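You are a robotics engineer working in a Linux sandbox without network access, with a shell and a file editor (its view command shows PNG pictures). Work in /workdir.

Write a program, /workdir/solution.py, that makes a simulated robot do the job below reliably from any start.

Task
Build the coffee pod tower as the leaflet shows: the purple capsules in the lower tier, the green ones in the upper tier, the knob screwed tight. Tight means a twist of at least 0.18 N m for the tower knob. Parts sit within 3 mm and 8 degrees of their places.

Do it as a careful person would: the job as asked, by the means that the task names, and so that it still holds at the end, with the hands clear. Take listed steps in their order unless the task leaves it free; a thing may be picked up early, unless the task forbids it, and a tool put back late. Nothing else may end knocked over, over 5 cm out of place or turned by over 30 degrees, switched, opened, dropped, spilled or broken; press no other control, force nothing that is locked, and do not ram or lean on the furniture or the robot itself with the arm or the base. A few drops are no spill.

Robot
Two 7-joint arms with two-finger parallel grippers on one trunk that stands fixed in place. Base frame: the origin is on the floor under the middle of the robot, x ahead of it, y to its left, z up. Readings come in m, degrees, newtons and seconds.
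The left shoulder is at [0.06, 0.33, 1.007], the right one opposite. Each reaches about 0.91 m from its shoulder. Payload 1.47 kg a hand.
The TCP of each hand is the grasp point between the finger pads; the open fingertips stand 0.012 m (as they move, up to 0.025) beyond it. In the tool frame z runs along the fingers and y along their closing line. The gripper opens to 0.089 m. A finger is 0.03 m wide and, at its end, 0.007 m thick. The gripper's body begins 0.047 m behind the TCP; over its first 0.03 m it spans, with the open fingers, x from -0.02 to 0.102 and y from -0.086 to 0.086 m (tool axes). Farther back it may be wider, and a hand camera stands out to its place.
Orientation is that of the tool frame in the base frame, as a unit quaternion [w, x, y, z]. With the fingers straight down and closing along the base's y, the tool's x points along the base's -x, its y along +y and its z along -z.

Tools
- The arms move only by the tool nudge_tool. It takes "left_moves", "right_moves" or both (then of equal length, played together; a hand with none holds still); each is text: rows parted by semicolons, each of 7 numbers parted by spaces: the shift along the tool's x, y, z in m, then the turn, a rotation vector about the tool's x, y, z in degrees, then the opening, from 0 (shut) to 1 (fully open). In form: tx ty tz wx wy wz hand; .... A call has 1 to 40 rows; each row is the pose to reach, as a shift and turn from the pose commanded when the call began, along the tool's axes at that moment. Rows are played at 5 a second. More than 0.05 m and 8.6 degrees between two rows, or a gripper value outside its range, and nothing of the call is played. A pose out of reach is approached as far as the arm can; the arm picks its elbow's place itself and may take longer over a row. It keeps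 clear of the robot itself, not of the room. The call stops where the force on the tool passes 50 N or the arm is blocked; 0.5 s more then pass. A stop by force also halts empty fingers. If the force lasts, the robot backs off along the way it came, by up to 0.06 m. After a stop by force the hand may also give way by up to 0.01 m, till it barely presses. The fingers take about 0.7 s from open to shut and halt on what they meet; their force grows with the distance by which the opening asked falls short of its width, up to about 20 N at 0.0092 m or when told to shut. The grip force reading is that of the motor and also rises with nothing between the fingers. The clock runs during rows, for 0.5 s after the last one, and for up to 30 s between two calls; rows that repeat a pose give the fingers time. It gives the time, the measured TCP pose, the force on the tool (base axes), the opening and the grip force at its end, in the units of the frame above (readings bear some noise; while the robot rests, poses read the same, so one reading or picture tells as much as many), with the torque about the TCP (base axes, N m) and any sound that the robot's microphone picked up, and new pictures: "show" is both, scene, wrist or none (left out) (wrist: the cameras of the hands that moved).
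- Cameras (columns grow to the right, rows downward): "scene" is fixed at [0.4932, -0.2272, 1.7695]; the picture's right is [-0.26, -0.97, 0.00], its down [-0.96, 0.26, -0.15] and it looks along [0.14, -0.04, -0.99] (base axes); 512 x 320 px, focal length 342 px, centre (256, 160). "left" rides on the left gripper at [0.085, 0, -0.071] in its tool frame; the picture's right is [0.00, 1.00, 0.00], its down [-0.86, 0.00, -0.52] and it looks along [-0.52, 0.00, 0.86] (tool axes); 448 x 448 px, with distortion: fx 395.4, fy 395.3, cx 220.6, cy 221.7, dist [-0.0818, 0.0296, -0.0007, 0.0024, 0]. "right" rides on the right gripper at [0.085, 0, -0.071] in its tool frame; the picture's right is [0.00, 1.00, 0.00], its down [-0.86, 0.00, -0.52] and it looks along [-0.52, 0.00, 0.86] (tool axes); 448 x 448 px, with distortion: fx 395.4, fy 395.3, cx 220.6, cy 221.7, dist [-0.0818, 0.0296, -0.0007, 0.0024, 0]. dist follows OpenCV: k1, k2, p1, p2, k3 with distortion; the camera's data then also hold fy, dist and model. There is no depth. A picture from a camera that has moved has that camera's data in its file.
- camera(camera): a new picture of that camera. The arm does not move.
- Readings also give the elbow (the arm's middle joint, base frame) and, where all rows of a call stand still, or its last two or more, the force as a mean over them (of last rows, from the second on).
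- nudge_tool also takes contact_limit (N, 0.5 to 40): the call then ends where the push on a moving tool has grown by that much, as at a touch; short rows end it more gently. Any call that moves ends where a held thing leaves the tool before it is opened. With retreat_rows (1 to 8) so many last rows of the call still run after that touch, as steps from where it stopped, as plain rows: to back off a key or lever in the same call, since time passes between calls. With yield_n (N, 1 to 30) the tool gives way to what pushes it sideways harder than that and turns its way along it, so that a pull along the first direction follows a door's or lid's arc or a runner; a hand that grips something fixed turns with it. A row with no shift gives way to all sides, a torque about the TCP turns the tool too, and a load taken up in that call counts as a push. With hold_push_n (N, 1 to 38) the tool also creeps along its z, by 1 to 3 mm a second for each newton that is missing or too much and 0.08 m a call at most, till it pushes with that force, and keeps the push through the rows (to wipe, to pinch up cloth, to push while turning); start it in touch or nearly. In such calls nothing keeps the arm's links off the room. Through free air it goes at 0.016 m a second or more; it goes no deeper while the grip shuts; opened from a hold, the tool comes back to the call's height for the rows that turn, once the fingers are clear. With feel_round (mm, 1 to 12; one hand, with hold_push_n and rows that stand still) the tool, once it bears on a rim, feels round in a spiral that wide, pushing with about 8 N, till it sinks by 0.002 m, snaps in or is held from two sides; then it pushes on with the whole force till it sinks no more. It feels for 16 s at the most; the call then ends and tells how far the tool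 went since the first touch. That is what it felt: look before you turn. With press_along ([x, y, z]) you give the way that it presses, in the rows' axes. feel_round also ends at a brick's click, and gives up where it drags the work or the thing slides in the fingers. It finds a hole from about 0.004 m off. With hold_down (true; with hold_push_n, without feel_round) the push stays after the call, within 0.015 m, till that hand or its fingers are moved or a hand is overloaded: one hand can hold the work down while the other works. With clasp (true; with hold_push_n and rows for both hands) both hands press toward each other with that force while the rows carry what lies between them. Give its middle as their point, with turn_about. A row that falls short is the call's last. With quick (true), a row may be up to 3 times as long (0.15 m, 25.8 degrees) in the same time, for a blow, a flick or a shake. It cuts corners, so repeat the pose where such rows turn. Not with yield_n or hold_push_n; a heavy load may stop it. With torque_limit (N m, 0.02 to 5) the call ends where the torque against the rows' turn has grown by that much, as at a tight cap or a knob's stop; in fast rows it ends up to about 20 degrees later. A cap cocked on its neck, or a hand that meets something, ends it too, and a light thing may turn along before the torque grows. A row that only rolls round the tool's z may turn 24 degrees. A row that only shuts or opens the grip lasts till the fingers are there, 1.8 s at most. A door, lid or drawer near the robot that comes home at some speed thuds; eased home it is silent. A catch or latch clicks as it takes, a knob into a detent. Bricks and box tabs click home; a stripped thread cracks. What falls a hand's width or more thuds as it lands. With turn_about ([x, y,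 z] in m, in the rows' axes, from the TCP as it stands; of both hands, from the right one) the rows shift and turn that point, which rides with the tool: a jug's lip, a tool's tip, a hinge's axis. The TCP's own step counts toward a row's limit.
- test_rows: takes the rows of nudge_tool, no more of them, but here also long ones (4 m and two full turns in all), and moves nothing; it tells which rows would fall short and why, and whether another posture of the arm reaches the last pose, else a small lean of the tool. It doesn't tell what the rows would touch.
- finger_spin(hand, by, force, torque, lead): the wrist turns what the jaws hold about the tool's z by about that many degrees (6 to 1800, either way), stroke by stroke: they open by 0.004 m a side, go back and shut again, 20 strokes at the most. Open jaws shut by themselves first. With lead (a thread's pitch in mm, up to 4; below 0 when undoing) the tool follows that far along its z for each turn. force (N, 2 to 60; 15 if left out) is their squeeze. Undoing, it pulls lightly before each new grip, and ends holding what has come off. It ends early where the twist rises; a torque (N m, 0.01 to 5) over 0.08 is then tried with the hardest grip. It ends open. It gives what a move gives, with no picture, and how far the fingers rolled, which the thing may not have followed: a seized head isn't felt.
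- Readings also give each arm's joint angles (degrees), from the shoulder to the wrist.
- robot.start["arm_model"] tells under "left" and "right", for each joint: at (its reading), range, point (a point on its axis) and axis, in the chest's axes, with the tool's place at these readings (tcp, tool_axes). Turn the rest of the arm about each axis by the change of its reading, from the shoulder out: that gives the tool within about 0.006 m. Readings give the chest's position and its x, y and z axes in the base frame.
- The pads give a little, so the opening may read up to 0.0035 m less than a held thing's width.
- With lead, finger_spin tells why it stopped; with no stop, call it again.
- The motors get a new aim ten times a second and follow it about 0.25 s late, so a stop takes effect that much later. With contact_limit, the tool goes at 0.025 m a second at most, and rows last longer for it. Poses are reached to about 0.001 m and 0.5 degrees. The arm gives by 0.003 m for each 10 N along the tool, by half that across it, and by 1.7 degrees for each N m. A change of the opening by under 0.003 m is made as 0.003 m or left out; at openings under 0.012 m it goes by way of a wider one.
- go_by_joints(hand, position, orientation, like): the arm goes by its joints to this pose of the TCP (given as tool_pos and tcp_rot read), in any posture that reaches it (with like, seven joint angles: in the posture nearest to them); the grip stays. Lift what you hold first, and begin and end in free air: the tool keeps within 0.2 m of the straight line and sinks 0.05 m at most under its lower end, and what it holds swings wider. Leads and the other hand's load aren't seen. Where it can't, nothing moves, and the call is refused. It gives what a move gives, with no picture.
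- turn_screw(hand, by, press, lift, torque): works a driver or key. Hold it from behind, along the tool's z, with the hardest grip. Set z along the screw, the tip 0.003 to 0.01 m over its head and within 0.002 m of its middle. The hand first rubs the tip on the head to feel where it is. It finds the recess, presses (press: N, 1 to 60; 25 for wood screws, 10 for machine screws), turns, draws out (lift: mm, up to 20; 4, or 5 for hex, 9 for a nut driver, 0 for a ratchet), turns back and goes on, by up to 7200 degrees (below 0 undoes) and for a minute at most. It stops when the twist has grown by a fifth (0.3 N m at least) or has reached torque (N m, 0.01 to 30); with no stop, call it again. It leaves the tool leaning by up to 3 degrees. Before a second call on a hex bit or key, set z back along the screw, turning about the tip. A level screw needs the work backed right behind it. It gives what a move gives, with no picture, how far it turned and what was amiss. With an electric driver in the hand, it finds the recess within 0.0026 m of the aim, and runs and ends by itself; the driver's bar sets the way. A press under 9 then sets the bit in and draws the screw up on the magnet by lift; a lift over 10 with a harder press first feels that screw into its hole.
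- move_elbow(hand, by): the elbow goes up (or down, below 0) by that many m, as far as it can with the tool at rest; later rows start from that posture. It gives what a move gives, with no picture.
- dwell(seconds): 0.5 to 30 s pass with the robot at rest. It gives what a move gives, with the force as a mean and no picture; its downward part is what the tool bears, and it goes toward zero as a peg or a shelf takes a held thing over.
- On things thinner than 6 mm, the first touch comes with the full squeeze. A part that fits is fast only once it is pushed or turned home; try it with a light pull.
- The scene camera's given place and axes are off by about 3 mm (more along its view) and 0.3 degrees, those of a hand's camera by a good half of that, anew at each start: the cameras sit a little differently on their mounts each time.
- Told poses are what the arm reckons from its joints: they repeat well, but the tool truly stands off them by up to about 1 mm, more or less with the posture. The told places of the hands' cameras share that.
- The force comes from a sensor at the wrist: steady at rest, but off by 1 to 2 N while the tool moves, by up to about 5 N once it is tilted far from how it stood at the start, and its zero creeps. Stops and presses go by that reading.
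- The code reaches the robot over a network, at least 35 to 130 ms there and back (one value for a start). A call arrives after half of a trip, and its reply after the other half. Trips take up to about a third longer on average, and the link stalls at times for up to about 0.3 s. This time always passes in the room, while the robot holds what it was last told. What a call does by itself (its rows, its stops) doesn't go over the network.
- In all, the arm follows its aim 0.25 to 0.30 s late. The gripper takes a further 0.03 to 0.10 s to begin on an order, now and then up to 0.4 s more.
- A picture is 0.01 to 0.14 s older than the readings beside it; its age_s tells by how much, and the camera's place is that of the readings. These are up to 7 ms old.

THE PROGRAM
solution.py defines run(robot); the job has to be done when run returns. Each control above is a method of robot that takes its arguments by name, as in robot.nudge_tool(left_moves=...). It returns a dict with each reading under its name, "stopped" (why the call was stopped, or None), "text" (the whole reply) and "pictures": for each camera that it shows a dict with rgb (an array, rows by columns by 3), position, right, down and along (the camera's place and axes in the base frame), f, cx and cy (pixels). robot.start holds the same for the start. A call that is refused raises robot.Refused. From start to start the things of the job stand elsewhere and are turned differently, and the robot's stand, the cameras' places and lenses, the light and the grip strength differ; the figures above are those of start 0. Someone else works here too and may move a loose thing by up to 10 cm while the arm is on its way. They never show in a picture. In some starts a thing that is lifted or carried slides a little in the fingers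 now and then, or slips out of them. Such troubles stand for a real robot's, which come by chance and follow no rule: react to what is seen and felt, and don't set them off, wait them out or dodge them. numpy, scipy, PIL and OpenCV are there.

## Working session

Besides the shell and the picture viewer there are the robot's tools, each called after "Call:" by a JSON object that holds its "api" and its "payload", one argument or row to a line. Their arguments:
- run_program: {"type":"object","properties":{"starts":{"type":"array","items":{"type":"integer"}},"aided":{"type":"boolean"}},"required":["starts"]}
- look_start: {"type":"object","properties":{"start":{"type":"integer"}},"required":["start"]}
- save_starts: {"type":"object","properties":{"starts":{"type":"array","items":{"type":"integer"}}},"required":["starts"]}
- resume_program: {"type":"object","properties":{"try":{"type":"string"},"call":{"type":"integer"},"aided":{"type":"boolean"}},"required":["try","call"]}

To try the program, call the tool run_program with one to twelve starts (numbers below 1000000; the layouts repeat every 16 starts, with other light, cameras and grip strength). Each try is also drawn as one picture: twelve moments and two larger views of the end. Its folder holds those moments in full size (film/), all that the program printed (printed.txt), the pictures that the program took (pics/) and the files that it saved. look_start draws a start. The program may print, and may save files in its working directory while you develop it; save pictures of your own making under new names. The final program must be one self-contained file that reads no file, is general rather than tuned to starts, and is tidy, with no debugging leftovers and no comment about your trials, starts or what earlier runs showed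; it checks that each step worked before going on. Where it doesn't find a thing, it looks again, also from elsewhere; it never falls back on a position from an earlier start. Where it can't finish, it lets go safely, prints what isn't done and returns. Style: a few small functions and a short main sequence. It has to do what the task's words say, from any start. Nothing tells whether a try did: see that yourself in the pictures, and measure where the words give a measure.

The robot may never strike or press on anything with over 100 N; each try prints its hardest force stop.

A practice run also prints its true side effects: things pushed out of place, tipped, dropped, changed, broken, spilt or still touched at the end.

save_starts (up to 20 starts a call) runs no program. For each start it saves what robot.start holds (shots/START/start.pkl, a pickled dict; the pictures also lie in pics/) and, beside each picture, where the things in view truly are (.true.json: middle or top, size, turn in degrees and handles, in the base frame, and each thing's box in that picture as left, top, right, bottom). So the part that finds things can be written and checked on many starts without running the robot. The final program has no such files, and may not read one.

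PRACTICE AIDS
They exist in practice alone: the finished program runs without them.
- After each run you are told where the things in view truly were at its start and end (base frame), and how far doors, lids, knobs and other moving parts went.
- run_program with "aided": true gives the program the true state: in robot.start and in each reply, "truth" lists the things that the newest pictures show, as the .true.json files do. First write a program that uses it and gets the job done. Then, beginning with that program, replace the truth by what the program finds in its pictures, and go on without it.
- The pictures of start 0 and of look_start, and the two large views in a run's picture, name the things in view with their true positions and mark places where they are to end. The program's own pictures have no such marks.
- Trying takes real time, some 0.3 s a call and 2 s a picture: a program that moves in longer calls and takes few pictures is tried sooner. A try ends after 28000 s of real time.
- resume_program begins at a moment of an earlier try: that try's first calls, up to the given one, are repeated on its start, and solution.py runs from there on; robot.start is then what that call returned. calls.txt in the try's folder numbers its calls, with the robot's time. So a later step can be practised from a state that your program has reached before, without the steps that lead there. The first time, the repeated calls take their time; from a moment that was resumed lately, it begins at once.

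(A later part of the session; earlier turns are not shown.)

```bash
cd /workdir && cat src/c_arm.py src/d_scene.py src/e_plan.py src/z_dev.py
```

```text
# ---------------------------------------------------------------- the arms

class Arm:
    def __init__(self, robot, side):
        self.robot, self.side = robot, side
        self.outward = 1 if side == "left" else -1
        self.model = {key: np.array(value) for key, value in robot.start["arm_model"][side].items()}
        self.chest = np.array(robot.start["chest position"])
        self.shoulder = self.chest + self.model["point"][0]
        self.mount = np.eye(4)  # the correction of the camera's told place
        self.held = None        # the part in the fingers, with its pose in the tool's frame
        self.grasp = None       # the hand pose in which it was taken
        self.read(robot.start)
        self.opening = self.width

    def read(self, reply):
        w, x, y, z = reply[f"{self.side}_tcp_rot"]
        self.tool = frame(reply[f"{self.side}_tool_pos"], Rotation.from_quat([x, y, z, w]).as_rotvec(degrees=True))
        self.width = reply[f"{self.side}_width"]
        self.push, self.twist = reply[f"{self.side}_wrist_force"][2], reply[f"{self.side}_ft_torque"][2]
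        self.joints = np.array(reply[f"{self.side}_joint angles"])
        self.hand = hand_pose(self.tool, heading(self.tool[:3, 3] - self.shoulder) + self.outward * self.joints[6])
        return reply

    @property
    def grips(self):
        return self.width > self.opening + 0.002

    def call(self, control, **arguments):
        return self.read(getattr(self.robot, control)(**arguments))

    def nudge(self, rows, **options):
        """Plays shifts and turns in the tool's axes; tells why it was stopped, if it was."""
        rows = np.c_[rows, np.full(len(rows), self.opening / FULL_OPENING)]
        text = "; ".join(" ".join(f"{value:.5f}" for value in row) for row in rows)
        return self.call("nudge_tool", **{f"{self.side}_moves": text}, **options)["stopped"]

    def play(self, path, **options):
        shifts = np.linalg.inv(self.tool) @ tool_frame(path)
        return self.nudge(np.c_[shifts[:, :3, 3], rotation_vector(shifts[:, :3, :3])], **options)

    def roll(self, turns, depth=0.0, **options):
        return self.nudge([(0, 0, depth, 0, 0, turn) for turn in turns], **options)

    def move(self, *corners, stride=0.04):
        """Goes through free air, in stretches over which the elbow stays swung inward."""
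        path = np.array(steps(self.hand, corners, stride) + [corners[-1]])
        while len(path):
            swing, _, drop = self.elbow(self.links(self.joints)[1])
            if swing > 0 and abs(swing - SWING) > 10 and abs(drop) > 0.01:
                self.call("move_elbow", hand=self.side, by=-float(drop))
            swings = self.elbow(self.links(self.predict(self.joints, path[:40]))[1])[0]
            fine = (abs(swings - SWING) < 20) | (swing <= 0)
            fine &= abs(path[:40, 3:] - self.hand[3:]).sum(axis=1) < 165
            count = max(int(np.cumprod(fine).sum()), min(2, len(path)))
            stopped = self.play(path[:count])
            if stopped or np.linalg.norm((self.hand - path[count - 1]) / (0.008, 0.008, 0.008, 4, 4)) > 1:
                raise Failed(stopped or f"the {self.side} hand fell short of its pose")
            path = path[count:]

    def grip(self, opening):
        self.opening = min(opening, FULL_OPENING)
        self.roll([0])

    def links(self, joints):
        """The tool's frame, and a point on each joint's axis with that axis."""
        turned = frame(np.broadcast_to(self.chest, (*joints.shape[:-1], 3)))
        points, axes = [], []
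        for k, (point, axis) in enumerate(zip(self.model["point"], self.model["axis"])):
            points.append(turned[..., :3, :3] @ point + turned[..., :3, 3])
            axes.append(turned[..., :3, :3] @ axis)
            turn = (joints[..., k:k + 1] - self.model["at"][k]) * axis
            turned = turned @ frame(point, turn) @ frame(-point)
        tool = turned @ frame(self.model["tcp"], rotation_vector(self.model["tool_axes"].T))
        return tool, np.stack(points, -2), np.stack(axes, -2)

    def elbow(self, points):
        """The elbow's swing toward the robot's middle, its shift per radian, and its drop to SWING."""
        shoulder, elbow, wrist = points[..., 0, :], points[..., 3, :], points[..., 4, :]
        axis = unit(wrist - shoulder)
        inward = unit(np.cross(axis, UP)) * self.outward
        upward = unit(UP - axis * axis[..., 2:])
        across, above = (((elbow - shoulder) * way).sum(-1) for way in (inward, upward))
        drop = upward[..., 2] * (above - np.hypot(across, above) * np.cos(np.radians(SWING)))
        return np.degrees(np.arctan2(across, above)), inward * above[..., None] - upward * across[..., None], drop

    def predict(self, joints, path, keep_swing=False):
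        """The joint angles along a path: the arm makes the least joint motion that gets there."""
        history = []
        for hand in path:
            tool, points, axes = self.links(joints)
            goal = tool_frame(hand)
            turn = rotation_vector(goal[..., :3, :3] @ np.swapaxes(tool[..., :3, :3], -1, -2))
            error = np.concatenate([goal[..., :3, 3] - tool[..., :3, 3], np.radians(turn)], -1)
            effect = np.concatenate([np.cross(axes, tool[..., None, :3, 3] - points), axes], -1)
            if keep_swing:
                swing, shift, _ = self.elbow(points)
                along = (np.cross(axes, points[..., 3:4, :] - points) * unit(shift)[..., None, :]).sum(-1)
                effect = np.concatenate([effect, (along * (np.arange(7) < 3))[..., None]], -1)
                missing = np.radians(SWING - swing) * np.linalg.norm(shift, axis=-1)
                error = np.concatenate([error, missing[..., None] / 2], -1)
            square = np.swapaxes(effect, -1, -2) @ effect + 1e-4 * np.eye(effect.shape[-1])
            joints = joints + np.degrees(effect @ np.linalg.solve(square, error[..., None]))[..., 0]
            history.append(joints)
        return np.array(history)


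# ---------------------------------------------------------------- what stands where

YAWS = changes(yaw=range(0, 360, 10))


def heights(things):
    """The table map of how high the things reach."""
    field = np.full(MAP_SHAPE, TABLE, np.float32)
    for _, corners in sorted((solid for thing in things for solid in thing.solids), key=lambda s: s[1][:, 2].max()):
        paint(field, cells(corners), corners[:, 2].max())
    return field


def grown(field, margin):
    return cv2.dilate(field, cv2.getStructuringElement(cv2.MORPH_ELLIPSE, (2 * round(margin / CELL) + 1,) * 2))


def look_up(field, points):
    column, row = np.moveaxis(np.round(cells(points)).astype(int), -1, 0)
    return field[row.clip(0, MAP_SHAPE[0] - 1), column.clip(0, MAP_SHAPE[1] - 1)]


def settle(views, kind, place):
    """The thing that the views show near a place: standing if it may be, else on its side or its head."""
    thing, = search(views, [Thing(kind, place)], place, changes(yaw=kind.guesses))
    if kind.lying and (kind is KNOB or thing.support < 0.55):
        for rest, starts in (kind.on_side, YAWS[::3]), (frame(UP * kind.height, (0, 180, 0)), YAWS[:1]):
            fallen, = search(views, [Thing(kind, place @ rest)], place, starts)
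            if fallen.support > thing.support + 0.1:
                thing = fallen
    return thing


def find(views, kind, count, known):
    """The things of a kind that the views bear out best, away from those that are known."""
    allowed = grown(heights(known), 0.008) < TABLE + 0.001
    found = [(likeness, settle(views, kind, place)) for likeness, place in candidates(views, kind, allowed)[:count + 3]]
    found.sort(key=lambda each: -each[0] - each[1].support)
    return [thing for likeness, thing in found[:count] if likeness > 0.45 and thing.support > 0.3]


def find_wall(views):
    """The y at which the table's top ends on the right."""
    layer = table_map(views, "blue", 0)[0] - table_map(views, "brown", 0)[0]
    near, far = np.round((np.array([0.45, 0.8]) - MAP_CORNER[0]) / CELL).astype(int)
    profile = np.median(layer[near:far, :MAP_SHAPE[1] // 3], axis=0)
    return MAP_CORNER[1] + CELL * ndimage.gaussian_filter1d(profile, 3, order=1).argmax() + 0.01


class Scene:
    """What the robot knows of the table."""

    def __init__(self):
        self.wall = -0.45
        self.fixtures, self.loose = [], []
        self.tower = {}  # the base and the parts that are in their places, by their numbers
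        self.area = np.zeros(MAP_SHAPE, np.uint8)

    @property
    def things(self):
        return [*self.fixtures, *self.loose, *self.tower.values()]

    @property
    def missing(self):
        return [number for number in PLAN if number not in self.tower]

    def heights(self, without=None):
        field = heights([thing for thing in self.things if thing is not without])
        field[:, :round((self.wall - MAP_CORNER[1]) / CELL)] = 2.0
        return field

    def take_stock(self, views):
        """Finds the leaflet, the label feeder and the parts that are not accounted for."""
        self.fixtures = []
        for view in views:
            view.hidden = [solid for thing in self.things for solid in thing.solids]
        for kind in (LEAFLET, FEEDER):
            self.fixtures += find(views, kind, 1, self.things)
        for kind in (TIER, PURPLE, GREEN, KNOB, SPACER):
            wanted = sum(step[0] is kind for step in PLAN.values()) - sum(thing.kind is kind for thing in self.things)
            if wanted > 0:
                self.loose += find(views, kind, wanted, self.things)
        if not self.area.any():
            paint(self.area, cells(np.array([thing.pose[:3, 3] for thing in (self.tower[0], *self.loose)])), 1)

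    def seats(self, number):
        """The poses that a part may take on the tower."""
        kind, carrier, place = PLAN[number]
        seat = self.tower[carrier].pose @ frame(np.array(place) / 1000)
        if kind in (TIER, SPACER):
            seat[:3, :3] = self.tower[0].pose[:3, :3]
            return seat @ YAWS[::9]
        return seat @ YAWS

    def finished(self):
        """The scene as it will be when the tower is complete."""
        future = copy(self)
        for number in self.missing:
            future.tower = {**future.tower, number: Thing(PLAN[number][0], future.seats(number)[0])}
        return future

    def free_spots(self, part, arms):
        """A few roomy places between the parts, easy for these arms to reach."""
        room = ndimage.distance_transform_edt(self.heights(part) < TABLE + 0.001) * CELL
        places = MAP_CORNER + np.stack(np.indices(MAP_SHAPE), -1) * CELL
        merit = np.minimum(room, ndimage.distance_transform_edt(self.area) * CELL + 0.05) * self.area
        for arm in arms:
            merit *= abs(np.linalg.norm(places - arm.shoulder[:2], axis=-1) - 0.52) < 0.14
        spots = []
        while len(spots) < 4 and merit.max() > part.kind.radius + 0.008:
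            spots.append(places[np.unravel_index(merit.argmax(), MAP_SHAPE)])
            merit *= np.linalg.norm(places - spots[-1], axis=-1) > 0.04
        return np.c_[np.reshape(spots, (-1, 2)), np.full(len(spots), TABLE)]


# ---------------------------------------------------------------- choosing how to hold things

CLEARANCE = 0.014

# Ways to take a part, as lists of the hand's turn from the part's heading, its lean and its shift along the tool's x.
FROM_ABOVE = list(product(range(0, 360, 10), range(-20, 41, 10), [0]))
PLUMB = list(product(range(0, 360, 10), [0], [0]))
TIPPING = [*product([0], (-35, -30), [0]), *product([180], (45, 50, 55, 60, 65), [0])]
FLIPPING = list(product(range(0, 360, 30), (-35, 60, 65), [0]))
ACROSS = list(product((0, 180), range(-30, 51, 10), [0]))
ENDWISE = list(product((75, 90, 105, 255, 270, 285), range(-30, 51, 10), (-0.006, 0, 0.006)))


def above(hand, z=TRAVEL):
    return hand + RISE * (z - hand[..., 2:3])


def route(arm, scene, goal):
    """The corners of a way to above the goal; the hand turns only where it has room to."""
    def roomy(hand):
        away = hand[..., :2] - arm.shoulder[:2]
        place = arm.shoulder[:2] + unit(away) * np.linalg.norm(away, axis=-1, keepdims=True).clip(0.40, 0.64)
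        place = np.maximum(place, (0, scene.wall + 0.19))
        ahead = heading(place - arm.shoulder[:2])[..., None]
        return np.concatenate([place, hand[..., 2:3], hand[..., 3:4].clip(ahead - 140, ahead + 140), hand[..., 4:].clip(-15, 15)], -1)

    start = above(arm.hand, max(arm.hand[2], TRAVEL))
    return [start, roomy(start), roomy(goal), goal]


def travel(arm, scene, goal):
    corners = route(arm, scene, goal)
    arm.move(*(corners[::3] if (abs(goal - arm.hand)[3:] < 12).all() else corners))


def rate_room(hands, width, field):
    """How far the hand stays from everything: 0 where it touches, 1 where it has ample room."""
    points = moved(tool_frame(hands), hand_points(width))
    guards = [grown(field + (field > TABLE + 0.001) * margin / 2, margin) for margin in (0.002, 0.004, 0.008, 0.012, 0.02)]
    return (points[..., 2:] > look_up(np.dstack(guards), points) + 0.001).all(axis=1).mean(axis=1)


def rate_posture(arm, scene, hands, field):
    """How far the arm stays from its limits and from the room on its way to the hand poses, from 0 to 1."""
    joints, slack, guard = np.broadcast_to(arm.joints, (len(hands), 7)), [], grown(field, 0.08)
    start, (low, high) = np.broadcast_to(arm.hand, hands.shape), arm.model["range"].T
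    for goal in (*route(arm, scene, above(hands))[2:], hands):
        joints, start = arm.predict(joints, steps(start, [goal], 0.08, 20) + [goal] * 2, True)[-1], goal
        tool, links, _ = arm.links(joints)
        elbow, wrist = links[:, 3], links[:, 4]
        slack += [2 - np.linalg.norm(tool[:, :3, 3] - goal[:, :3], axis=-1) / 0.002,
                  (np.minimum(joints - low, high - joints).min(axis=-1) - 12) / 25,
                  (joints[:, 3] - 35) / 20, (155 - joints[:, 3]) / 10, (joints[:, 5] - 22) / 20,
                  (elbow[:, 1] - scene.wall - 0.11) / 0.04, (wrist[:, 1] - scene.wall - 0.10) / 0.04,
                  (wrist[:, 2] - look_up(guard, wrist) - 0.08) / 0.03]
    return np.min(slack, axis=0).clip(0, 1)


def rate(arm, scene, hands, width, part=None):
    """The merit of hand poses for taking a part of that width or setting it down; 0 rules a pose out."""
    _, first, same = np.unique(np.round(hands.reshape(-1, 5) / (0.002, 0.002, 0.002, 5, 5)), True, True, axis=0)
    unlike, field = hands.reshape(-1, 5)[first], scene.heights(without=part)
    merit = 1.0 * (abs(unlike[:, 4]) < 66)
    if merit.any():
        merit[merit > 0] = rate_room(unlike[merit > 0], width + CLEARANCE, field)
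    if merit.any():
        merit[merit > 0] = np.minimum(merit[merit > 0], rate_posture(arm, scene, unlike[merit > 0], field))
    return merit[same].reshape(hands.shape[:-1])


def hands_for(arm, tools):
    return hand_pose(tools, heading(tools[..., :3, 3] - arm.shoulder))


def span(part, way):
    return part.kind.height if way is ENDWISE else part.kind.width


def grasps(arm, part, way):
    """The hand poses that have the part between the fingers."""
    axis, width = part.pose[:3, 2], span(part, way)
    centre = part.pose[:3, 3] + axis * (width / 2 if way is ENDWISE else part.kind.hold)
    yaw = heading(part.pose[:3, 1]) - 90
    tools = (tool_frame([(*centre, yaw + turn, lean) for turn, lean, _ in way])
             @ frame([(shift, 0, 0.010 - fingertip(width)) for _, _, shift in way]))
    lowest = moved(tools, hand_boxes(width)[0])[..., 2].min(axis=-1)
    return hands_for(arm, frame(UP * np.maximum(TABLE + 0.003 - lowest, 0)[:, None]) @ tools)


def choose_grasp(arm, scene, part, way, goals):
    """The best hand pose for taking the part to one of the goals, or None."""
    hands, (turns, leans, shifts) = grasps(arm, part, way), np.array(way).T
    merit = rate(arm, scene, hands, span(part, way), part)
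    effort = abs(leans) / 150 + abs(hands[:, 3] - arm.hand[3]) / 1500 + abs(shifts) * 20 + part.lies * abs(wrap(turns, 90)) / 80
    hands, effort, merit = hands[merit > 0], effort[merit > 0, None], merit[merit > 0, None]
    if not len(hands):
        return None
    ends = hands_for(arm, goals @ np.linalg.inv(part.pose) @ tool_frame(hands)[:, None])
    end_merit = rate(arm, scene, ends, span(part, way), part)
    score = np.minimum(merit, end_merit) + (merit + end_merit) / 10 - effort - abs(ends[..., 3] - hands[:, 3:4]) / 1500
    return hands[np.where(end_merit > 0, score, -9).max(axis=1).argmax()] if end_merit.any() else None


def choose_goal(arm, scene, goals):
    """The index of the goal to which the held part is best brought."""
    hands = hands_for(arm, goals @ np.linalg.inv(arm.held.pose))
    merit = rate(arm, scene, hands, arm.width)
    if not merit.any():
        raise Failed(f"the hand has no room to set the {arm.held.kind.name} down")
    return np.where(merit > 0, merit - abs(hands[:, 3] - arm.hand[3]) / 1000, -9).argmax()


def easy_goals(arms, scene, part, rest, way):
    """Poses like rest, at free spots within the arms' reach, from which the first arm can well take the part that way."""
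    spots = scene.free_spots(part, arms)
    if not len(spots):
        raise Failed(f"there is no free place for the {part.kind.name}")
    goals = (frame(spots)[:, None] @ YAWS[::2] @ frame((*-rest[:2, 3], -TABLE)) @ rest).reshape(-1, 4, 4)
    hands = np.array([grasps(arms[0], Thing(part.kind, goal), way) for goal in goals])
    merit = rate(arms[0], scene.finished(), hands, part.kind.width, part).max(axis=1)
    return goals[merit >= 0.7 * merit.max()]

# ---- dev harness
import pickle as _pk, time as _time, traceback as _tb
np.set_printoptions(precision=4, suppress=True, linewidth=250)
_LOG = []
def log(*a):
    _LOG.append(' '.join(str(x) for x in a))
def _strip(r):
    r = dict(r); r['pictures'] = {k: {a: b for a, b in p.items() if a != 'rgb'} for k, p in (r.get('pictures') or {}).items()}
    return r
class _Proxy:
    def __init__(s, r): s._r = r; s.start = r.start; s.Refused = r.Refused; s.calls = [('start', {}, _strip(r.start))]
    def __getattr__(s, name):
        def f(**k):
            r = getattr(s._r, name)(**k); s.calls.append((name, k, _strip(r)))
            side = k.get('hand') or k.get('camera') or ('left' if 'left_moves' in k else 'right')
            if name == 'camera': log('#%d' % (len(s.calls) - 1), 'camera', side); return r
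            opt = {a: (len(b.split(';')) if 'moves' in a else np.round(b, 3).tolist() if not isinstance(b, (str, bool)) else b) for a, b in k.items()}
            note = [l for l in r['text'].split('\n') if not l.startswith(('left_', 'right_', 't:', 'chest', 'right joints', 'left joints'))]
            log('#%d' % (len(s.calls) - 1), name[:5], *opt.values(), 't', r['t'], r[side + '_tool_pos'], np.round(r[side + '_joint angles']).astype(int).tolist(), 'ey', r[side + '_elbow'][1], 'F', r[side + '_wrist_force'][2], 'w', r[side + '_width'], note or '')
            return r
        return f
_run = run
def run(robot):
    p = _Proxy(robot); t0 = _time.time()
    try: _run(p)
    except Exception:
        log(_tb.format_exc()); raise
    finally:
        log('real time', _time.time() - t0)
        _pk.dump(p.calls, open('calls.pkl', 'wb')); open('log.txt', 'w').write('\n'.join(_LOG) + '\n')
```

```bash
cd /workdir && cat lg.py; cat v/off.txt | tail -30; python3 lg.py '025_start11' | cut -c1-220 | head -70
```

```text
import sys,re,glob
# compact digest of a log: one line per step
for run in sys.argv[1:]:
  for d in sorted(glob.glob(f'/workdir/runs/{run}')):
    out=[];n=0
    for l in open(d+'/log.txt'):
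        l=l.rstrip()
        if l.startswith('#'):
            n=l.split()[0]
            m=re.search(r"\['(.*)'\]$",l)
            if m and 'rolled' in l: out[-1]+=' S'+re.sub(r'[^0-9. ]','',m.group(1)).split()[0]+('T' if 'twist' in l else '')
            elif m and 'felt' in l or 'feel' in l: out[-1]+=' FEEL'
            continue
        l=re.sub(r'(-?\d+\.\d)\d+',r'\1',l) if not any(k in l for k in('gap','look','grasp','place','base')) and False else l
        w=l.split()
        f=[float(x) for x in re.findall(r'-?\d+\.?\d*(?:e-?\d+)?',l)]
        if l.startswith('STEP'): out.append(f'{n} {w[1][:3]}')
        elif 'pick look' in l: out[-1]+=' L(%.0f,%.0f %.2f)'%(f[3],f[4],f[5])
        elif w[0]=='grasp': out[-1]+=' g%d/%d'%(f[3],round(f[4]))
        elif w[0]=='place': out[-1]+=' p%d/%d'%(f[3],round(f[4]))
        elif 'in hand' in l: out[-1]+=' H(%.1f,%.1f,%.1f r%.0f,%.0f %.2f)'%(f[0],f[1],f[2],f[4],f[5],f[6])
        elif 'tower shift' in l: out[-1]+=' T(%.1f,%.1f,%.0f %.2f)'%tuple(f[:4])
        elif 'seated' in l: out[-1]+=' V(%.1f,%.1f,%.0f %.2f)'%tuple(f[:4])
        elif w[0]=='gap': out[-1]+=' d%.1f'%(f[0]*1000)
        elif w[0]=='FAILED': out[-1]+=f' {n} !'+l[7:70]
        else: out.append(l[:150])
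    print('==',d.split('/')[-1]); print('\n'.join(out))
012_start0 64s 342 calls 1669 rows; qmin [-153.  -68.   32.   57.  -37.   25. -158.] qmax [-14. -16. 143. 150. 151. 112. 147.] elbow 0.292 W 0.153 left 54 
    | tie g(24,40) p(33,40) | pur g(-8,-30) p(-106,51) g(-95,10) p(10,10) | pur g(-137,-30) p(-126,51) g(-65,0) p(-41,0) | pur g(-117,40) p(15,40) g(-87,-30) p(-106,51) g(-105,0) p(-104,0) | pur g(110,45) p(90,-36) g(100,-10) p(126,-10) | spa g(85,-30) p(-122,60) g(-120,0) p(-97,-0) | tie g(-50,40) p(-58,40) | gre g(-69,20) p(-91,20) g(20,60) p(36,-40) g(-141,-30) p(-126,51) g(-105,0) p(-81,-0) | gre g(-79,65) p(44,-34) g(62,0) p(58,0) g(58,0) p(58,0) g(58,0) p(58,0) g(58,0) p(58,0) g(58,0) p(58,0) g(58,0) p(58,0) FAILED the green capsule cannot be taken upright
012_start5 62s 312 calls 1539 rows; qmin [-137.  -62.   29.   75.  -37.   21. -142.] qmax [ -4. -17. 135. 155. 139. 112. 144.] elbow 0.172 W 0.124 left 56 
    | tie g(-82,40) p(-129,40) | pur g(-6,0) p(114,0) g(-65,-30) p(-118,51) g(-137,0) p(-160,-0) | pur g(-23,0) p(13,-0) g(13,45) p(2,-36) g(-38,0) p(-64,-0) | pur g(-140,45) p(-85,-36) g(-46,0) p(34,0) | pur g(51,-30) p(-47,-30) g(-120,-30) p(-87,51) g(-96,0) p(-63,0) | spa g(-15,-10) p(4,-10) g(4,-35) p(-68,55) g(-66,0) p(-28,0) | tie g(-58,0) p(-118,0) | gre g(-74,65) p(-72,-34) g(-59,0) p(-59,-0) g(-59,0) p(-59,-0) g(-59,0) p(-59,-0) g(-59,0) p(-59,-0) g(-59,0) p(-59,-0) g(-59,0) p(-59,-0) FAILED the green capsule cannot be taken upright
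012_start7 136s 326 calls 1566 rows; qmin [-148.  -57.   47.   79.  -31.   22. -115.] qmax [-23. -16. 127. 152. 120. 100. 138.] elbow 0.290 W 0.127 left 54 
    | tie g(35,40) p(14,40) | pur g(-34,-10) p(36,-10) g(-144,-30) p(-90,51) g(-109,0) p(-130,-0) | pur g(-96,50) p(70,-30) g(-9,0) p(-31,0) | pur g(-51,-10) p(8,-10) g(-172,-30) p(-129,51) g(-118,0) p(-123,0) | pur g(-108,40) p(-106,40) g(-1,-30) p(-129,51) g(-88,0) p(-53,0) | spa g(-33,10) p(-55,10) g(-158,-35) p(-71,55) g(-68,0) p(-97,-0) | tie g(-118,0) p(-107,0) | gre g(-112,-35) p(-104,65) g(-10,0) p(55,-0) g(55,0) p(55,-0) g(55,0) p(55,-0) g(55,0) p(55,-0) g(55,0) p(55,-0) g(55,0) p(55,-0) FAILED the green capsule cannot be taken upright
012_start9 56s 305 calls 1532 rows; qmin [-147.  -66.   32.   59.  -29.   32. -142.] qmax [-14. -17. 147. 139. 111.  92. 150.] elbow 0.199 W 0.134 left 54 
    | tie g(-64,40) p(-95,40) | pur g(-49,30) p(68,30) g(67,-30) p(50,51) g(39,0) p(44,0) | pur g(-106,0) p(-97,-0) g(82,-30) p(50,51) g(-51,0) p(-48,0) | pur g(106,0) p(13,-0) g(-166,-30) p(-105,51) g(-114,0) p(-131,0) | pur g(-110,55) p(-130,-26) g(-111,0) p(-60,-0) | spa g(47,-30) p(-80,60) g(-78,0) p(-14,0) | tie g(1,20) p(-4,20) | gre g(100,-35) p(-96,65) g(-77,10) p(-98,10) g(-98,0) p(-98,-0) g(-98,0) p(-98,-0) g(-98,0) p(-98,-0) g(-98,0) p(-98,-0) g(-98,0) p(-98,-0) FAILED the green capsule cannot be taken upright
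011_start2 64s 365 calls 1709 rows; qmin [-141.  -64.   29.   69.  -38.   31. -136.] qmax [ -4. -16. 131. 150. 128. 105. 145.] elbow 0.217 W 0.151 left 54 
    | tie g(26,40) p(57,40) | pur g(-4,-30) p(29,51) g(89,0) p(101,0) | pur g(64,-20) p(-85,-20) g(94,-30) p(-80,51) g(-89,0) p(-110,-0) | pur g(-117,-30) p(-106,51) g(-95,0) p(-39,-0) | pur g(44,45) p(51,-36) g(11,0) p(34,0) | spa g(63,-10) p(-70,-10) g(-72,65) p(-17,-25) g(-18,0) p(-14,-0) | tie g(11,0) p(-34,-0) | gre g(-26,0) p(-10,0) g(-159,-35) p(-107,64) g(-103,-30) p(-110,51) g(-149,0) p(-126,0) | gre g(-171,0) p(-151,0) g(-160,-35) p(-107,65) g(-98,0) p(-98,-0) g(-98,0) p(-98,-0) g(-98,0) p(-98,-0) g(-98,0) p(-98,-0) g(-98,0) p(-98,-0) FAILED the green capsule cannot be taken upright
== 025_start11
  base [ 0.6214 -0.2089  0.74  ] 60.24862461078078 0.7662789018255912 mount [0.9041 0.886  0.5734] [np.float64(0.79), np.float64(0.71), np.float64(0.7
  stock -0.464 [('lea', 864, -182, 1, 0.81), ('lab', 609, 164, 1, 0.69), ('tie', 731, -388, 1, 0.72), ('tie', 635, -36, 1, 0.67), ('pur', 423, -63, 1,
#38 tie L(-0,-1 0.66) g102/40 H(0.1,-0.8,-0.7 r-0,-0 0.77) T(-0.2,-0.6,-1 0.92) p59/40 d88.4 d-0.1 T(0.1,0.2,-0 0.80) V(0.0,0.1,-0 0.78)
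#55 pur L(-1,-0 0.93) g1/10 H(-0.6,-0.2,0.6 r0,0 0.82) T(-0.1,0.5,0 0.81) p0/10 d0.9 T(0.0,0.4,-0 0.82) V(-0.1,0.0,-0 0.93)
#72 pur L(-7,-8 0.12) #75 !the purple capsule is no longer where it was T(0.2,-0.4,0 0.81)
  review 2 [-0.1888  0.0017  0.4998] 0.92
  review 3 [-0.0395  0.738  -5.8578] 0.26
  review 4 [  0.7961   0.8015 -12.6338] 0.30
  review 5 [ -0.7766  -1.5123 -13.7877] 0.35
  review 6 [0.0196 0.0012 3.1283] 0.48
  review 7 [ 0.0537  0.6968 -7.3739] 0.17
  stock -0.464 [('lea', 862, -175, 1, 0.88), ('lab', 609, 164, 1, 0.65), ('tie', 731, -388, 1, 0.77), ('pur', 423, -63, 1, 0.8), ('pur', 573, -45, 1, 
#113 pur L(0,-0 0.89) g119/0 H(0.0,-0.6,0.8 r1,-0 0.83) T(0.5,-0.2,0 0.86) p119/-1 d0.7 T(-0.2,-0.2,-0 0.80) V(0.4,0.1,0 0.89)
#127 pur L(-0,-0 0.84) g28/0 H(0.4,-0.5,1.7 r-1,1 0.82) T(0.0,0.7,-0 0.80) p28/1 d1.1 T(-0.3,-0.2,-0 0.80) V(-0.2,-0.1,0 0.92)
#141 pur L(-1,-1 0.84) g46/0 H(-1.4,-0.8,0.4 r0,-0 0.81) T(0.0,-0.4,0 0.81) p99/0 d0.8 T(0.2,0.2,0 0.78) V(0.6,0.4,-0 0.93)
#156 tie L(-0,-0 0.69) g107/-20 H(0.8,-0.5,1.0 r-0,0 0.56) T(0.3,0.2,0 0.76) p69/-20 d31.7 d-9.7 T(-2.7,9.1,0 0.27) #171 !the tower is no longer where it was T(-2.5,-0.6,90 0.35)
  review 2 [-1.2936  0.9777 -0.8667] 0.40
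  review 3 [-0.1252  1.3718 17.1076] 0.43
  review 4 [ 0.225   1.6081 -1.6544] 0.44
  review 5 [-1.7541 -1.095  -5.8163] 0.41
  review 6 [-1.2295  0.9631 16.4886] 0.66
  stock -0.464 [('lea', 864, -183, 1, 0.8), ('lab', 609, 164, 1, 0.66), ('spa', 618, -208, 1, 0.66), ('gre', 455, 57, 1, 0.82), ('gre', 487, -163, 1, 
#212 pur #212 !no purple capsule is to be seen T(-1.7,0.8,-89 0.31)
  review 2 [ 0.212   0.9862 -5.803 ] 0.43
  review 3 [ 0.9998  0.4509 -0.7689] 0.41
  review 4 [ 1.1939  1.0017 16.4652] 0.43
  review 5 [ 1.1334  0.3633 -2.8078] 0.44
  review 6 [ 0.5255  0.1543 16.6733] 0.65
  stock -0.464 [('lea', 863, -174, 1, 0.8), ('lab', 609, 164, 1, 0.7), ('spa', 618, -208, 1, 0.65), ('gre', 455, 57, 1, 0.85), ('gre', 487, -164, 1, 0
#254 pur #254 !no purple capsule is to be seen T(0.0,0.1,0 0.31)
  review 2 [ 0.6254  0.8516 -3.6098] 0.44
  review 3 [ 1.2872  0.2489 -0.0822] 0.40
  review 4 [ 1.1638  1.2358 16.7107] 0.42
  review 5 [ 0.8344  0.3172 -2.3358] 0.44
  review 6 [ 0.4782  0.1859 16.6945] 0.65
  stock -0.464 [('lea', 863, -175, 1, 0.88), ('lab', 609, 164, 1, 0.65), ('spa', 618, -208, 1, 0.65), ('gre', 455, 57, 1, 0.87), ('gre', 487, -164, 1,
#295 pur #295 !no purple capsule is to be seen T(-0.0,-0.1,-90 0.31)
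  review 2 [-0.0657  0.4674 17.5405] 0.43
  review 3 [ 1.5791 -1.1916 12.6887] 0.41
  review 4 [ 2.1014  0.9373 13.2937] 0.41
  review 5 [-0.216   0.1196 -2.8742] 0.42
  review 6 [ 0.4392  0.0128 17.0733] 0.66
  stock -0.464 [('lea', 863, -172, 1, 0.84), ('lab', 609, 164, 1, 0.65), ('spa', 618, -208, 1, 0.66), ('gre', 455, 57, 1, 0.82), ('gre', 487, -164, 1,
#342 pur #342 !no purple capsule is to be seen T(-0.1,-0.0,-0 0.31)
  review 2 [ 0.9057 -0.0055 -3.541 ] 0.44
  review 3 [ 0.4625 -1.6164  0.3038] 0.41
  review 4 [ 1.1279  0.4066 -0.3689] 0.40
  review 5 [-0.0577  0.0209 -2.8226] 0.42
  review 6 [ 0.5813  0.0076 17.3778] 0.65
  stock -0.464 [('lea', 864, -182, 1, 0.82), ('lab', 609, 164, 1, 0.68), ('spa', 618, -208, 1, 0.65), ('gre', 455, 57, 1, 0.86), ('gre', 487, -164, 1,
#385 pur #385 !no purple capsule is to be seen T(-0.0,0.2,-90 0.31)
  review 2 [ 0.0768  0.104  -2.6139] 0.43
  review 3 [ 1.0532  0.4539 -1.3249] 0.44
  review 4 [ 0.4886  0.469  -4.9515] 0.43
  review 5 [ 1.3722  0.2938 -0.9224] 0.41
  review 6 [ 0.4769  0.095  16.3411] 0.66
  stock -0.464 [('lea', 862, -175, 1, 0.85), ('lab', 609, 164, 1, 0.65), ('spa', 618, -208, 1, 0.66), ('gre', 455, 57, 1, 0.86), ('gre', 486, -164, 1,
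#425 pur #425 !no purple capsule is to be seen
real time 1450.1140134334564
```

```bash
cd /workdir && python3 lg.py '025_start13' | cut -c1-260 | head -34; python3 lg.py '025_start12' | grep -v review | cut -c1-260 | head -50
```

```text
== 025_start13
  base [ 0.6074 -0.1486  0.74  ] -3.2655358053726933 0.7326289626732512 mount [-0.2908  0.1051 -2.878 ] [np.float64(0.74), np.float64(0.77), np.float6
  stock -0.462 [('lea', 797, -147, 1, 0.64), ('lab', 559, 164, 1, 0.64), ('tie', 682, -349, 1, 0.7), ('tie', 649, 6, 1, 0.65), ('pur', 389, -147, 1, 0
#33 tie L(0,-1 0.73) g109/40 H(-0.1,-0.2,-0.0 r-0,-0 0.76) T(0.4,-0.9,0 0.89) p107/40 d-0.1 T(-0.3,0.3,-0 0.82) V(0.0,0.0,-0 0.79)
#47 pur L(1,-1 0.84) g76/0 H(-0.6,-0.6,0.9 r-0,-0 0.83) T(-0.6,-0.1,-0 0.89) p77/0 d0.9 T(0.1,0.1,-0 0.88) V(-0.2,-0.2,-1 0.91)
#64 pur L(-0,-1 0.82) g63/0 H(-0.3,0.7,1.1 r0,-0 0.84) T(0.4,0.6,-0 0.80) p-32/0 d0.9 T(-0.2,0.2,-0 0.80) V(0.2,0.1,0 0.92)
#81 pur L(0,-0 0.82) g47/0 H(-0.3,-0.0,0.8 r0,0 0.83) T(0.3,-0.3,0 0.84) p56/0 d5.3 d5.2 d5.3 d5.0 d5.0 d5.1 #107 !the purple capsule does not go into its place T(-3.6,-0.5,-8 0.34)
  review 2 [ -1.9289  -1.9395 -12.123 ] 0.29
  review 3 [ 0.2355 -0.0805  1.2058] 0.89
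  review 4 [-0.1616  2.1242 -9.7312] 0.25
  review 5 [-2.1338 -0.7458 -8.4478] 0.21
  review 6 [ 1.0941 -0.3604 35.2185] 0.37
  stock -0.462 [('lea', 796, -142, 1, 0.82), ('lab', 559, 164, 1, 0.61), ('tie', 682, -349, 1, 0.71), ('pur', 390, -147, 1, 0.74), ('pur', 368, -385, 
#150 pur L(-0,-1 0.82) g42/0 H(-0.4,-0.0,1.0 r-0,1 0.84) T(-8.6,-3.2,-9 0.67) p9/0 #163 !the right hand fell short of its pose #164 !the right hand fell short of its pose T(1.0,0.3,0 0.63)
  review 2 [-1.7443 -0.0894  0.5731] 0.91
  review 3 [ 0.599  -0.6238  0.8238] 0.89
  review 4 [  0.4467   0.4266 -15.2547] 0.26
  review 5 [ -0.4472  -1.6896 -13.8738] 0.32
  review 6 [-0.43    0.524   2.4792] 0.45
  review 7 [-0.572  -0.2124 -3.7831] 0.13
  stock -0.462 [('lea', 797, -146, 1, 0.7), ('lab', 559, 164, 1, 0.63), ('tie', 682, -350, 1, 0.72), ('pur', 391, -154, 1, 0.7), ('pur', 368, -384, 1,
#209 pur L(1,-1 0.84) g97/0 H(-0.0,-0.0,0.6 r0,0 0.84) T(-0.0,0.0,0 0.73) p39/0 d1.0 T(-0.3,-0.2,-0 0.73) V(-0.2,-0.0,1 0.90)
#224 pur L(-1,-1 0.74) g31/-20 H(-0.8,0.5,1.0 r-0,1 0.71) T(-0.1,0.8,0 0.69) p-60/-20 d0.9 T(0.5,-0.4,-0 0.69) V(0.2,-0.2,-0 0.90)
#238 tie L(-1,1 0.70) g-52/0 H(-0.7,0.2,0.6 r0,0 0.71) T(-0.9,-1.1,1 0.61) p-28/0 d28.0 d-13.6 T(0.2,0.9,179 0.32) V(0.7,-0.6,-1 0.22) #253 !the tier does not sit in its place T(0.5,1.2,-0 0.37)
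  review 2 [-0.8491 -0.2946 -5.3746] 0.39
  review 3 [ 0.6294 -0.4839 16.9735] 0.39
  review 4 [ 0.6083 -0.9835 15.187 ] 0.42
  review 5 [ 1.333  -0.0992 15.7826] 0.39
  review 6 [-0.0054  0.2801 16.475 ] 0.61
  stock -0.462 [('lea', 796, -142, 1, 0.81), ('lab', 559, 164, 1, 0.61), ('spa', 596, -152, 1, 0.61), ('gre', 464, 76, 1, 0.81), ('gre', 518, -410, 1,
#293 pur #293 !no purple capsule is to be seen T(0.1,-0.2,-0 0.30)
  review 2 [-1.0503  0.4266 -5.0884] 0.39
  review 3 [ 1.0092 -0.3447 -2.4017] 0.39
  review 4 [ 0.4543 -1.1529 15.088 ] 0.40
== 025_start12
  base [ 0.566  -0.2459  0.74  ] 2.5734762760564722 0.7537918296607881 mount [ 0.4887  1.2063 -4.143 ] [np.float64(0.75), np.float64(0.79), np.float64
  stock -0.51 [('lea', 808, -153, 1, 0.72), ('lab', 559, 115, 1, 0.58), ('tie', 696, -383, 1, 0.66), ('tie', 705, -71, 1, 0.64), ('pur', 450, -146, 1,
#40 tie L(-2,-1 0.62) g21/40 H(0.1,-0.3,-1.1 r0,-0 0.75) T(-0.8,-0.6,0 0.96) p23/40 d88.2 d-0.6 T(0.3,0.3,0 0.79) V(0.1,0.1,-0 0.75)
#56 pur L(-1,0 0.92) g-38/0 H(0.6,-0.6,-0.0 r0,-0 0.86) T(0.3,0.4,0 0.83) p33/0 d0.8 T(0.4,-0.5,-0 0.78) V(0.3,-0.5,-1 0.90)
#70 pur L(-1,-0 0.83) g-9/0 H(0.3,0.5,0.6 r-0,1 0.87) T(-0.2,0.2,-0 0.78) p-27/0 d0.9 T(0.3,0.4,0 0.78) V(-0.2,0.0,-0 0.90)
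#84 pur L(-1,-0 0.81) g-16/-20 H(-0.4,0.4,0.2 r-0,1 0.76) T(-0.1,0.1,1 0.71) p-97/-20 d0.6 T(-0.2,-0.3,-0 0.71) V(-0.2,-0.3,0 0.88)
#98 pur L(0,-0 0.89) g-84/0 H(0.1,0.1,0.8 r0,1 0.74) T(-0.1,0.3,0 0.70) p-47/0 d0.8 T(0.1,-0.3,-0 0.69) V(0.5,1.7,1 0.85)
#115 spa L(-0,-0 0.80) g-52/0 H(1.7,0.6,-1.7 r1,-2 0.86) T(0.3,0.1,0 0.61) p-95/-1 d57.7 d-0.7 T(0.1,-0.4,-0 0.62) V(0.2,0.4,-0 0.84)
#134 tie L(-1,-0 0.73) g-100/-10 H(-0.2,0.2,0.9 r0,-0 0.71) T(0.3,1.2,1 0.56) p-86/-10 d0.8 T(-0.5,-0.2,0 0.67) V(-0.0,-0.2,-0 0.66)
#149 gre L(-1,0 0.90) g-78/0 H(0.7,0.7,0.7 r0,1 0.70) T(-0.1,-0.0,0 0.67) p-67/0 d0.4 T(0.3,-0.5,-0 0.70) V(-0.0,-0.1,1 0.88)
#163 gre L(-0,-0 0.91) g-51/20 H(-1.3,0.3,0.6 r1,-0 0.86) T(-0.1,0.3,0 0.72) p-106/19 d-0.3 T(-0.4,0.3,0 0.63) V(0.1,0.5,0 0.92)
#178 gre L(-1,0 0.81) g76/-20 H(0.2,0.3,0.6 r-0,1 0.81) T(-0.3,-0.8,0 0.51) p3/-20 d-0.2 T(0.0,0.4,0 0.61) V(-0.2,0.2,-0 0.85)
#197 gre L(-0,-0 0.84) g-32/0 H(-0.9,0.2,0.2 r-0,-0 0.84) T(0.1,0.6,-0 0.60) p-35/0 d0.4 T(0.2,-0.5,0 0.65) V(0.1,-0.0,-0 0.86)
#211 kno L(5,0 0.43) #217 !the knob is no longer where it was T(0.2,0.1,0 0.68)
  stock -0.51 [('lea', 808, -145, 1, 0.85), ('lab', 560, 115, 1, 0.66), ('kno', 394, -443, 0, 0.62)]
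#256 kno L(13,-13 0.61) L(2,1 0.79) g-145/40 p-112/40 L(3,-2 0.78) L(-0,0 0.75) g-112/-30 H(0.7,0.5,1.0 r0,-0 0.79) p-79/60 L(-1,-0 0.77) g-84/0 H(-1.3,0.5,2.1 r0,1 0.85) T(0.0,0.6,-0 0.67) p69/0 d2.2 d-0.6
  turned [  0.5652  -0.2433   0.9014 -63.5976   0.1948] 2.4
  pulled [  0.5651  -0.243    0.9015 -63.7557   0.1579] 0.10000000000000003 p69/0 d-1.0
  turned [  0.5663  -0.2435   0.9015 -63.4401  -0.2551] 1.2999999999999998
  pulled [  0.566   -0.2438   0.9032 -63.3424  -0.1951] -0.20000000000000018 p69/0 d-1.3
  turned [  0.5667  -0.2431   0.9013 -63.3428  -0.3154] 1.9000000000000004
  pulled [  0.5665  -0.243    0.9027 -63.1852  -0.2176] 0.20000000000000018 #336 !the knob does not catch the thread #340 !stopped in row 4 (right hand): the force on the tool passed its #342 !stopped in row 4 (right hand): the force on the tool passed its #34
real time 1333.0318489074707
```

```bash
cd /workdir && python3 lg.py '025_start9' | grep -v review | cut -c1-260 | head -50; python3 lg.py '025_start15' '025_start5' | grep -v "stock\|base"| cut -c1-230 | head -90
```

```text
== 025_start9
  base [ 0.6443 -0.1834  0.74  ] 0.1200681656261357 0.7414159237549284 mount [-0.2105 -1.0935 -3.191 ] [np.float64(0.79), np.float64(0.78), np.float64
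  stock -0.46 [('lea', 862, -148, 1, 0.8), ('lab', 611, 164, 1, 0.61), ('tie', 737, -368, 1, 0.67), ('tie', 682, -17, 1, 0.63), ('pur', 434, -38, 1, 0
#38 tie L(-1,-0 0.71) g83/40 H(-0.0,-0.3,-0.2 r-0,0 0.75) T(0.0,-0.2,0 0.95) p40/40 d88.5 d-0.2 T(0.5,0.1,-0 0.68) V(0.1,-0.0,-0 0.64)
#55 pur L(-1,-0 0.88) g45/0 H(-0.5,-0.5,-0.3 r0,-0 0.84) T(-0.3,-0.1,-0 0.80) p50/0 d0.7 T(0.2,-0.0,-0 0.76) V(-0.0,-0.2,1 0.84)
#70 pur L(-2,0 0.93) g-12/20 H(-1.4,-0.7,0.0 r0,0 0.87) T(0.3,0.3,0 0.78) p-40/20 d1.3 T(-0.2,-0.0,0 0.81) V(0.1,-0.1,0 0.93)
#85 pur L(-0,1 0.90) g-51/0 H(-0.4,0.1,0.7 r0,-1 0.87) T(0.1,0.8,0 0.74) p-118/0 d0.8 T(0.5,-0.1,-0 0.74) V(0.1,0.2,-0 0.85)
#101 pur L(0,0 0.89) g-109/0 H(-0.7,-0.6,0.1 r0,-2 0.69) T(-0.7,-0.3,-0 0.68) p-47/0 d0.7 T(-0.0,-0.2,0 0.72) V(-0.1,0.3,-0 0.84)
#114 spa L(-0,0 0.74) g-53/0 H(1.1,-0.6,-1.2 r1,5 0.86) T(0.1,0.1,-0 0.74) p-44/-1 d57.8 d36.1 d-0.8 T(-0.7,-0.1,1 0.74) V(-0.5,-0.2,1 0.70)
#131 tie L(-1,0 0.64) g-41/20 H(-0.0,-0.3,0.2 r-1,-0 0.76) T(0.2,-0.2,-0 0.68) p-29/21 d27.8 d0.6 T(-0.8,0.4,-0 0.68) V(-0.0,-0.0,-0 0.71)
#146 gre L(-0,-1 0.91) g39/10 H(0.3,-0.7,-0.3 r0,1 0.85) T(0.1,0.1,0 0.71) p-19/10 d-0.3 T(0.5,-0.7,0 0.67) V(0.8,-0.5,0 0.87)
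#163 gre L(-1,-0 0.85) g60/-10 #169 !the fingers missed the green capsule T(0.2,-0.1,-0 0.56)
  stock -0.462 [('lea', 861, -141, 1, 0.92), ('lab', 611, 164, 1, 0.6), ('gre', 525, 69, 1, 0.74), ('gre', 429, -256, 1, 0.68), ('gre', 574, -417, 1, 
#209 gre L(-0,-1 0.86) g100/0 H(0.4,-0.8,0.3 r-0,-0 0.83) T(0.3,-0.8,-0 0.63) p71/0 d-0.3 T(-0.3,0.6,1 0.74) V(-0.2,-0.2,-0 0.85)
#225 gre L(-0,-0 0.81) g88/-20 H(0.6,0.3,-0.5 r-1,-0 0.72) T(0.4,-0.0,0 0.59) p142/-19 d-0.7 T(-0.5,0.3,0 0.62) V(-1.0,0.3,0 0.81)
#238 gre L(-0,-1 0.85) g57/0 H(-0.3,-0.4,1.2 r0,-1 0.83) T(0.1,-0.0,-0 0.59) p52/0 d-0.3 T(-0.3,-0.6,1 0.58) V(-0.2,-0.2,0 0.84)
#253 kno L(-1,-1 0.73) g77/-30 H(1.0,-0.1,1.2 r0,-1 0.76) p60/60 L(0,0 0.76) g61/0 H(-0.1,-0.3,0.9 r0,-0 0.83) T(0.1,-0.3,-0 0.57) p73/0 d3.0 d-0.7
  turned [  0.643   -0.1848   0.9025 -58.6656  -0.0561] 4.0
  pulled [  0.643   -0.1847   0.9025 -58.6656  -0.0561] 1.1 p73/0 d-0.2
  turned [  0.6428  -0.1834   0.9038 -59.0775  -0.2559] 0.40000000000000036
  pulled [  0.6431  -0.1831   0.9051 -58.9778  -0.256 ] 0.0 p73/0 d-1.1
  turned [  0.6433  -0.185    0.9026 -58.8209  -0.3993] 1.2999999999999998
  pulled [  0.6433  -0.1851   0.905  -59.2349  -0.4259] 0.2999999999999998 #295 !the knob does not catch the thread #298 !stopped in row 4 (right hand): the force on the tool passed its #300 !stopped in row 4 (right hand): the force on the tool passed its #302
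real time 1229.53337931633
== 025_start15
#37 tie L(-1,-0 0.64) g17/40 H(0.4,0.1,-0.6 r0,0 0.73) T(-0.1,-0.5,-0 0.93) p84/40 d-0.8 T(0.4,-0.1,0 0.68) V(0.1,0.0,-0 0.64)
#52 pur L(0,-2 0.86) g105/0 H(-0.4,0.6,0.5 r1,1 0.83) T(0.2,0.5,-0 0.82) p103/-1 d0.9 T(-0.2,-0.1,-0 0.77) V(0.1,0.1,-0 0.85)
#65 pur L(0,-1 0.91) g81/0 H(0.5,-0.6,0.4 r-0,0 0.85) T(-0.2,0.2,0 0.78) p44/0 d0.4 T(0.4,0.0,0 0.70) V(0.8,-0.1,-0 0.85)
#80 pur L(-1,-1 0.83) g43/0 H(0.8,-1.0,0.1 r0,-1 0.85) T(-1.0,0.3,0 0.66) p-24/0 d0.9 T(0.2,-0.1,0 0.60) V(-0.7,1.2,-0 0.83)
#95 pur L(-1,-1 0.84) g-39/-10 H(-0.2,0.3,-0.3 r0,1 0.80) T(0.4,0.2,-1 0.68) p-146/-10 d0.7 T(0.3,-0.1,-0 0.70) V(0.2,0.0,-0 0.86)
#113 spa L(0,-0 0.72) g-124/0 H(2.4,-0.4,-1.8 r1,-1 0.83) T(0.4,0.2,0 0.58) p-113/-1 d-0.3 T(0.3,-0.3,-0 0.60) V(-0.4,-0.4,0 0.77)
#127 tie L(-0,0 0.72) g-127/-10 H(-1.5,-0.1,0.8 r-0,-0 0.64) T(-0.5,1.5,-1 0.69) p-145/-10 d40.4 d1.1 T(0.1,-1.6,0 0.68) V(0.1,-0.0,-0 0.70)
#142 gre L(0,-1 0.79) g-133/-20 H(0.4,0.2,1.3 r-0,0 0.79) T(-0.6,0.3,0 0.78) p-136/-20 d0.0 T(-0.1,-0.5,0 0.73) V(-0.3,-0.4,1 0.81)
#157 gre L(1,-1 0.91) g-140/0 H(-0.9,-0.7,0.6 r0,0 0.72) T(-0.7,-0.3,-0 0.67) p-46/0 d-0.2 T(0.4,0.3,0 0.64) V(0.7,-0.5,0 0.84)
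#170 gre L(1,-0 0.87) g-114/0 H(0.1,-0.3,1.1 r0,-2 0.85) T(1.3,0.7,0 0.62) p-123/0 d0.0 T(0.0,-0.4,0 0.63) V(0.8,0.9,-0 0.83)
#183 gre L(-0,-2 0.81) g62/-10 H(-0.2,0.9,1.5 r0,1 0.82) T(-0.8,-0.9,-0 0.56) p113/-10 d0.5 T(-1.2,0.6,0 0.62) V(-0.0,0.2,-1 0.86)
#202 kno L(1,-1 0.75) g75/-30 H(-0.3,0.3,-0.1 r1,-0 0.75) p60/59 L(-1,1 0.73) g62/0 H(-0.4,0.3,1.6 r0,-1 0.83) T(0.4,-0.3,0 0.51) p73/0 d-0.9
  turned [  0.6853  -0.1743   0.9022 -59.3332  -0.1991] 1.3
  pulled [  0.6857  -0.1746   0.9024 -59.1768  -0.2988] -3.8 T(-2.2,5.4,-8 0.35) V(2.4,-3.2,-1 0.77) #238 !the knob does not sit in its place T(-1.0,3.4,-7 0.49)
  review 8 [-0.3073 -0.0853  0.6703] 0.86
  review 9 [ 0.8022 -1.192   0.6408] 0.81
  review 10 [1.8733 0.72   0.4933] 0.79
  review 11 [-0.1039  0.386   0.463 ] 0.83
  review 12 [ 0.7306 -0.3043 -1.3854] 0.76
#279 scr T(-0.4,0.1,-1 0.48)
  review 8 [-0.3984 -0.4271  0.3549] 0.85
  review 9 [ 0.6959 -1.5631  0.1753] 0.83
  review 10 [2.0315 0.4998 0.2072] 0.81
  review 11 [0.0527 0.394  0.3625] 0.84
  review 12 [ 0.1666 -0.1306 -7.1916] 0.77
real time 1290.9468278884888
== 025_start5
#34 tie L(-0,1 0.61) g-86/40 H(0.1,-0.2,0.3 r0,-0 0.71) T(0.1,0.3,-0 0.94) p-113/40 d0.5 T(0.1,-0.3,-0 0.68) V(0.0,-0.1,-0 0.64)
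#55 pur L(2,1 0.90) g-119/0 H(-0.6,-0.2,0.3 r0,-0 0.80) T(-0.3,0.0,0 0.71) p-133/0 d1.1 T(-0.4,0.1,0 0.68) V(-0.6,-0.3,-0 0.86)
#70 pur L(1,-0 0.84) g45/-10 H(-1.0,-0.2,0.6 r-0,1 0.77) T(0.8,-0.5,0 0.70) p135/-10 d0.7 T(-0.6,0.1,0 0.65) V(-0.3,0.5,-0 0.86)
#89 pur L(2,1 0.93) g-131/40 H(0.5,0.7,0.2 r1,-1 0.90) T(-0.1,0.0,-0 0.70) p57/39 d0.6 T(-0.2,-0.1,0 0.70) V(0.0,-0.1,-0 0.90)
#117 pur L(1,-1 0.82) g96/0 H(-0.3,-0.3,0.4 r0,1 0.82) T(-0.0,0.1,-0 0.71) p115/0 d0.7 T(0.3,-0.1,0 0.71) V(0.3,0.0,0 0.84)
#135 spa L(0,-0 0.59) g-24/-20 H(1.5,0.8,-0.1 r1,2 0.83) T(-0.1,-0.0,-0 0.70) p-15/-21 d58.7 d0.1 T(0.2,0.3,-0 0.71) V(0.5,0.1,-2 0.77)
#154 tie L(-1,0 0.75) g-35/0 p4/0 L(-1,-1 0.70) g62/0 H(0.2,0.2,0.8 r0,-0 0.69) T(-0.8,0.5,-1 0.56) p75/0 d27.7 d0.9 T(0.5,-1.8,-1 0.59) V(-0.0,0.0,-0 0.63)
#185 gre L(-1,-1 0.85) g70/-10 H(-1.2,0.3,0.4 r-0,1 0.79) T(0.5,-0.3,0 0.54) p94/-10 d-0.4 T(0.1,-0.3,-0 0.57) V(0.2,-0.2,-1 0.81)
#200 gre L(0,-1 0.80) g62/0 H(3.0,1.2,2.0 r4,-0 0.49) T(-0.1,0.3,0 0.66) p55/-4 d-0.1 T(-0.5,0.6,1 0.68) V(-0.1,0.2,1 0.85)
#213 gre L(0,-0 0.83) g-14/0 H(-0.5,0.5,1.1 r-0,-1 0.83) T(0.1,0.0,0 0.49) p-32/0 d-0.1 T(0.0,0.2,-0 0.62) V(0.2,-0.0,-2 0.81)
#229 gre L(0,-0 0.33) #234 !the green capsule is no longer where it was T(0.4,-0.3,0 0.63)
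  review 8 [ 0.3871 -0.3729  0.8688] 0.85
  review 9 [0.3647 0.3182 0.9559] 0.82
  review 10 [ 0.1216 -0.0894  0.7961] 0.85
  review 11 [-0.3851  0.1537 -9.2553] 0.18
  review 12 [ 0.2033 -0.8814 -9.7233] 0.32
#271 gre L(0,1 0.82) g41/-10 H(-1.1,0.9,0.5 r-0,2 0.81) T(-0.1,-0.4,0 0.60) p34/-10 d0.2 T(-0.3,0.0,-0 0.64) V(-0.3,-0.3,-0 0.82)
#287 kno L(-0,-2 0.74) g4/0 p0/0 L(-0,-1 0.68) g0/-30 H(1.0,0.6,1.0 r0,-0 0.74) p-39/60 L(1,-1 0.80) g-38/0 H(-0.7,0.4,0.7 r0,1 0.87) T(0.0,0.3,0 0.69) p74/0 d1.2
  turned [  0.5415  -0.2036   0.9069 -58.1537  -0.0445] 0.3
  pulled [  0.5412  -0.2037   0.9084 -57.9979  -0.0447] -0.4 p74/0 d-0.1
  turned [  0.5412  -0.2033   0.9035 -58.3094  -0.1444] -0.09999999999999998
  pulled [  0.541   -0.2033   0.9035 -58.1535  -0.1446] -5.8 T(0.1,0.3,-0 0.71) V(0.3,-0.4,0 0.82)
#348 scr T(0.0,-0.5,-0 0.64)
  review 8 [ 0.28   -0.3234  0.3929] 0.84
  review 9 [0.4168 0.4609 0.6085] 0.83
  review 10 [ 0.0996 -0.1059  0.7029] 0.86
  review 11 [-0.4169  0.0683  0.5239] 0.85
  review 12 [-0.3177  0.8017 -8.3333] 0.79
real time 1457.163030385971
```

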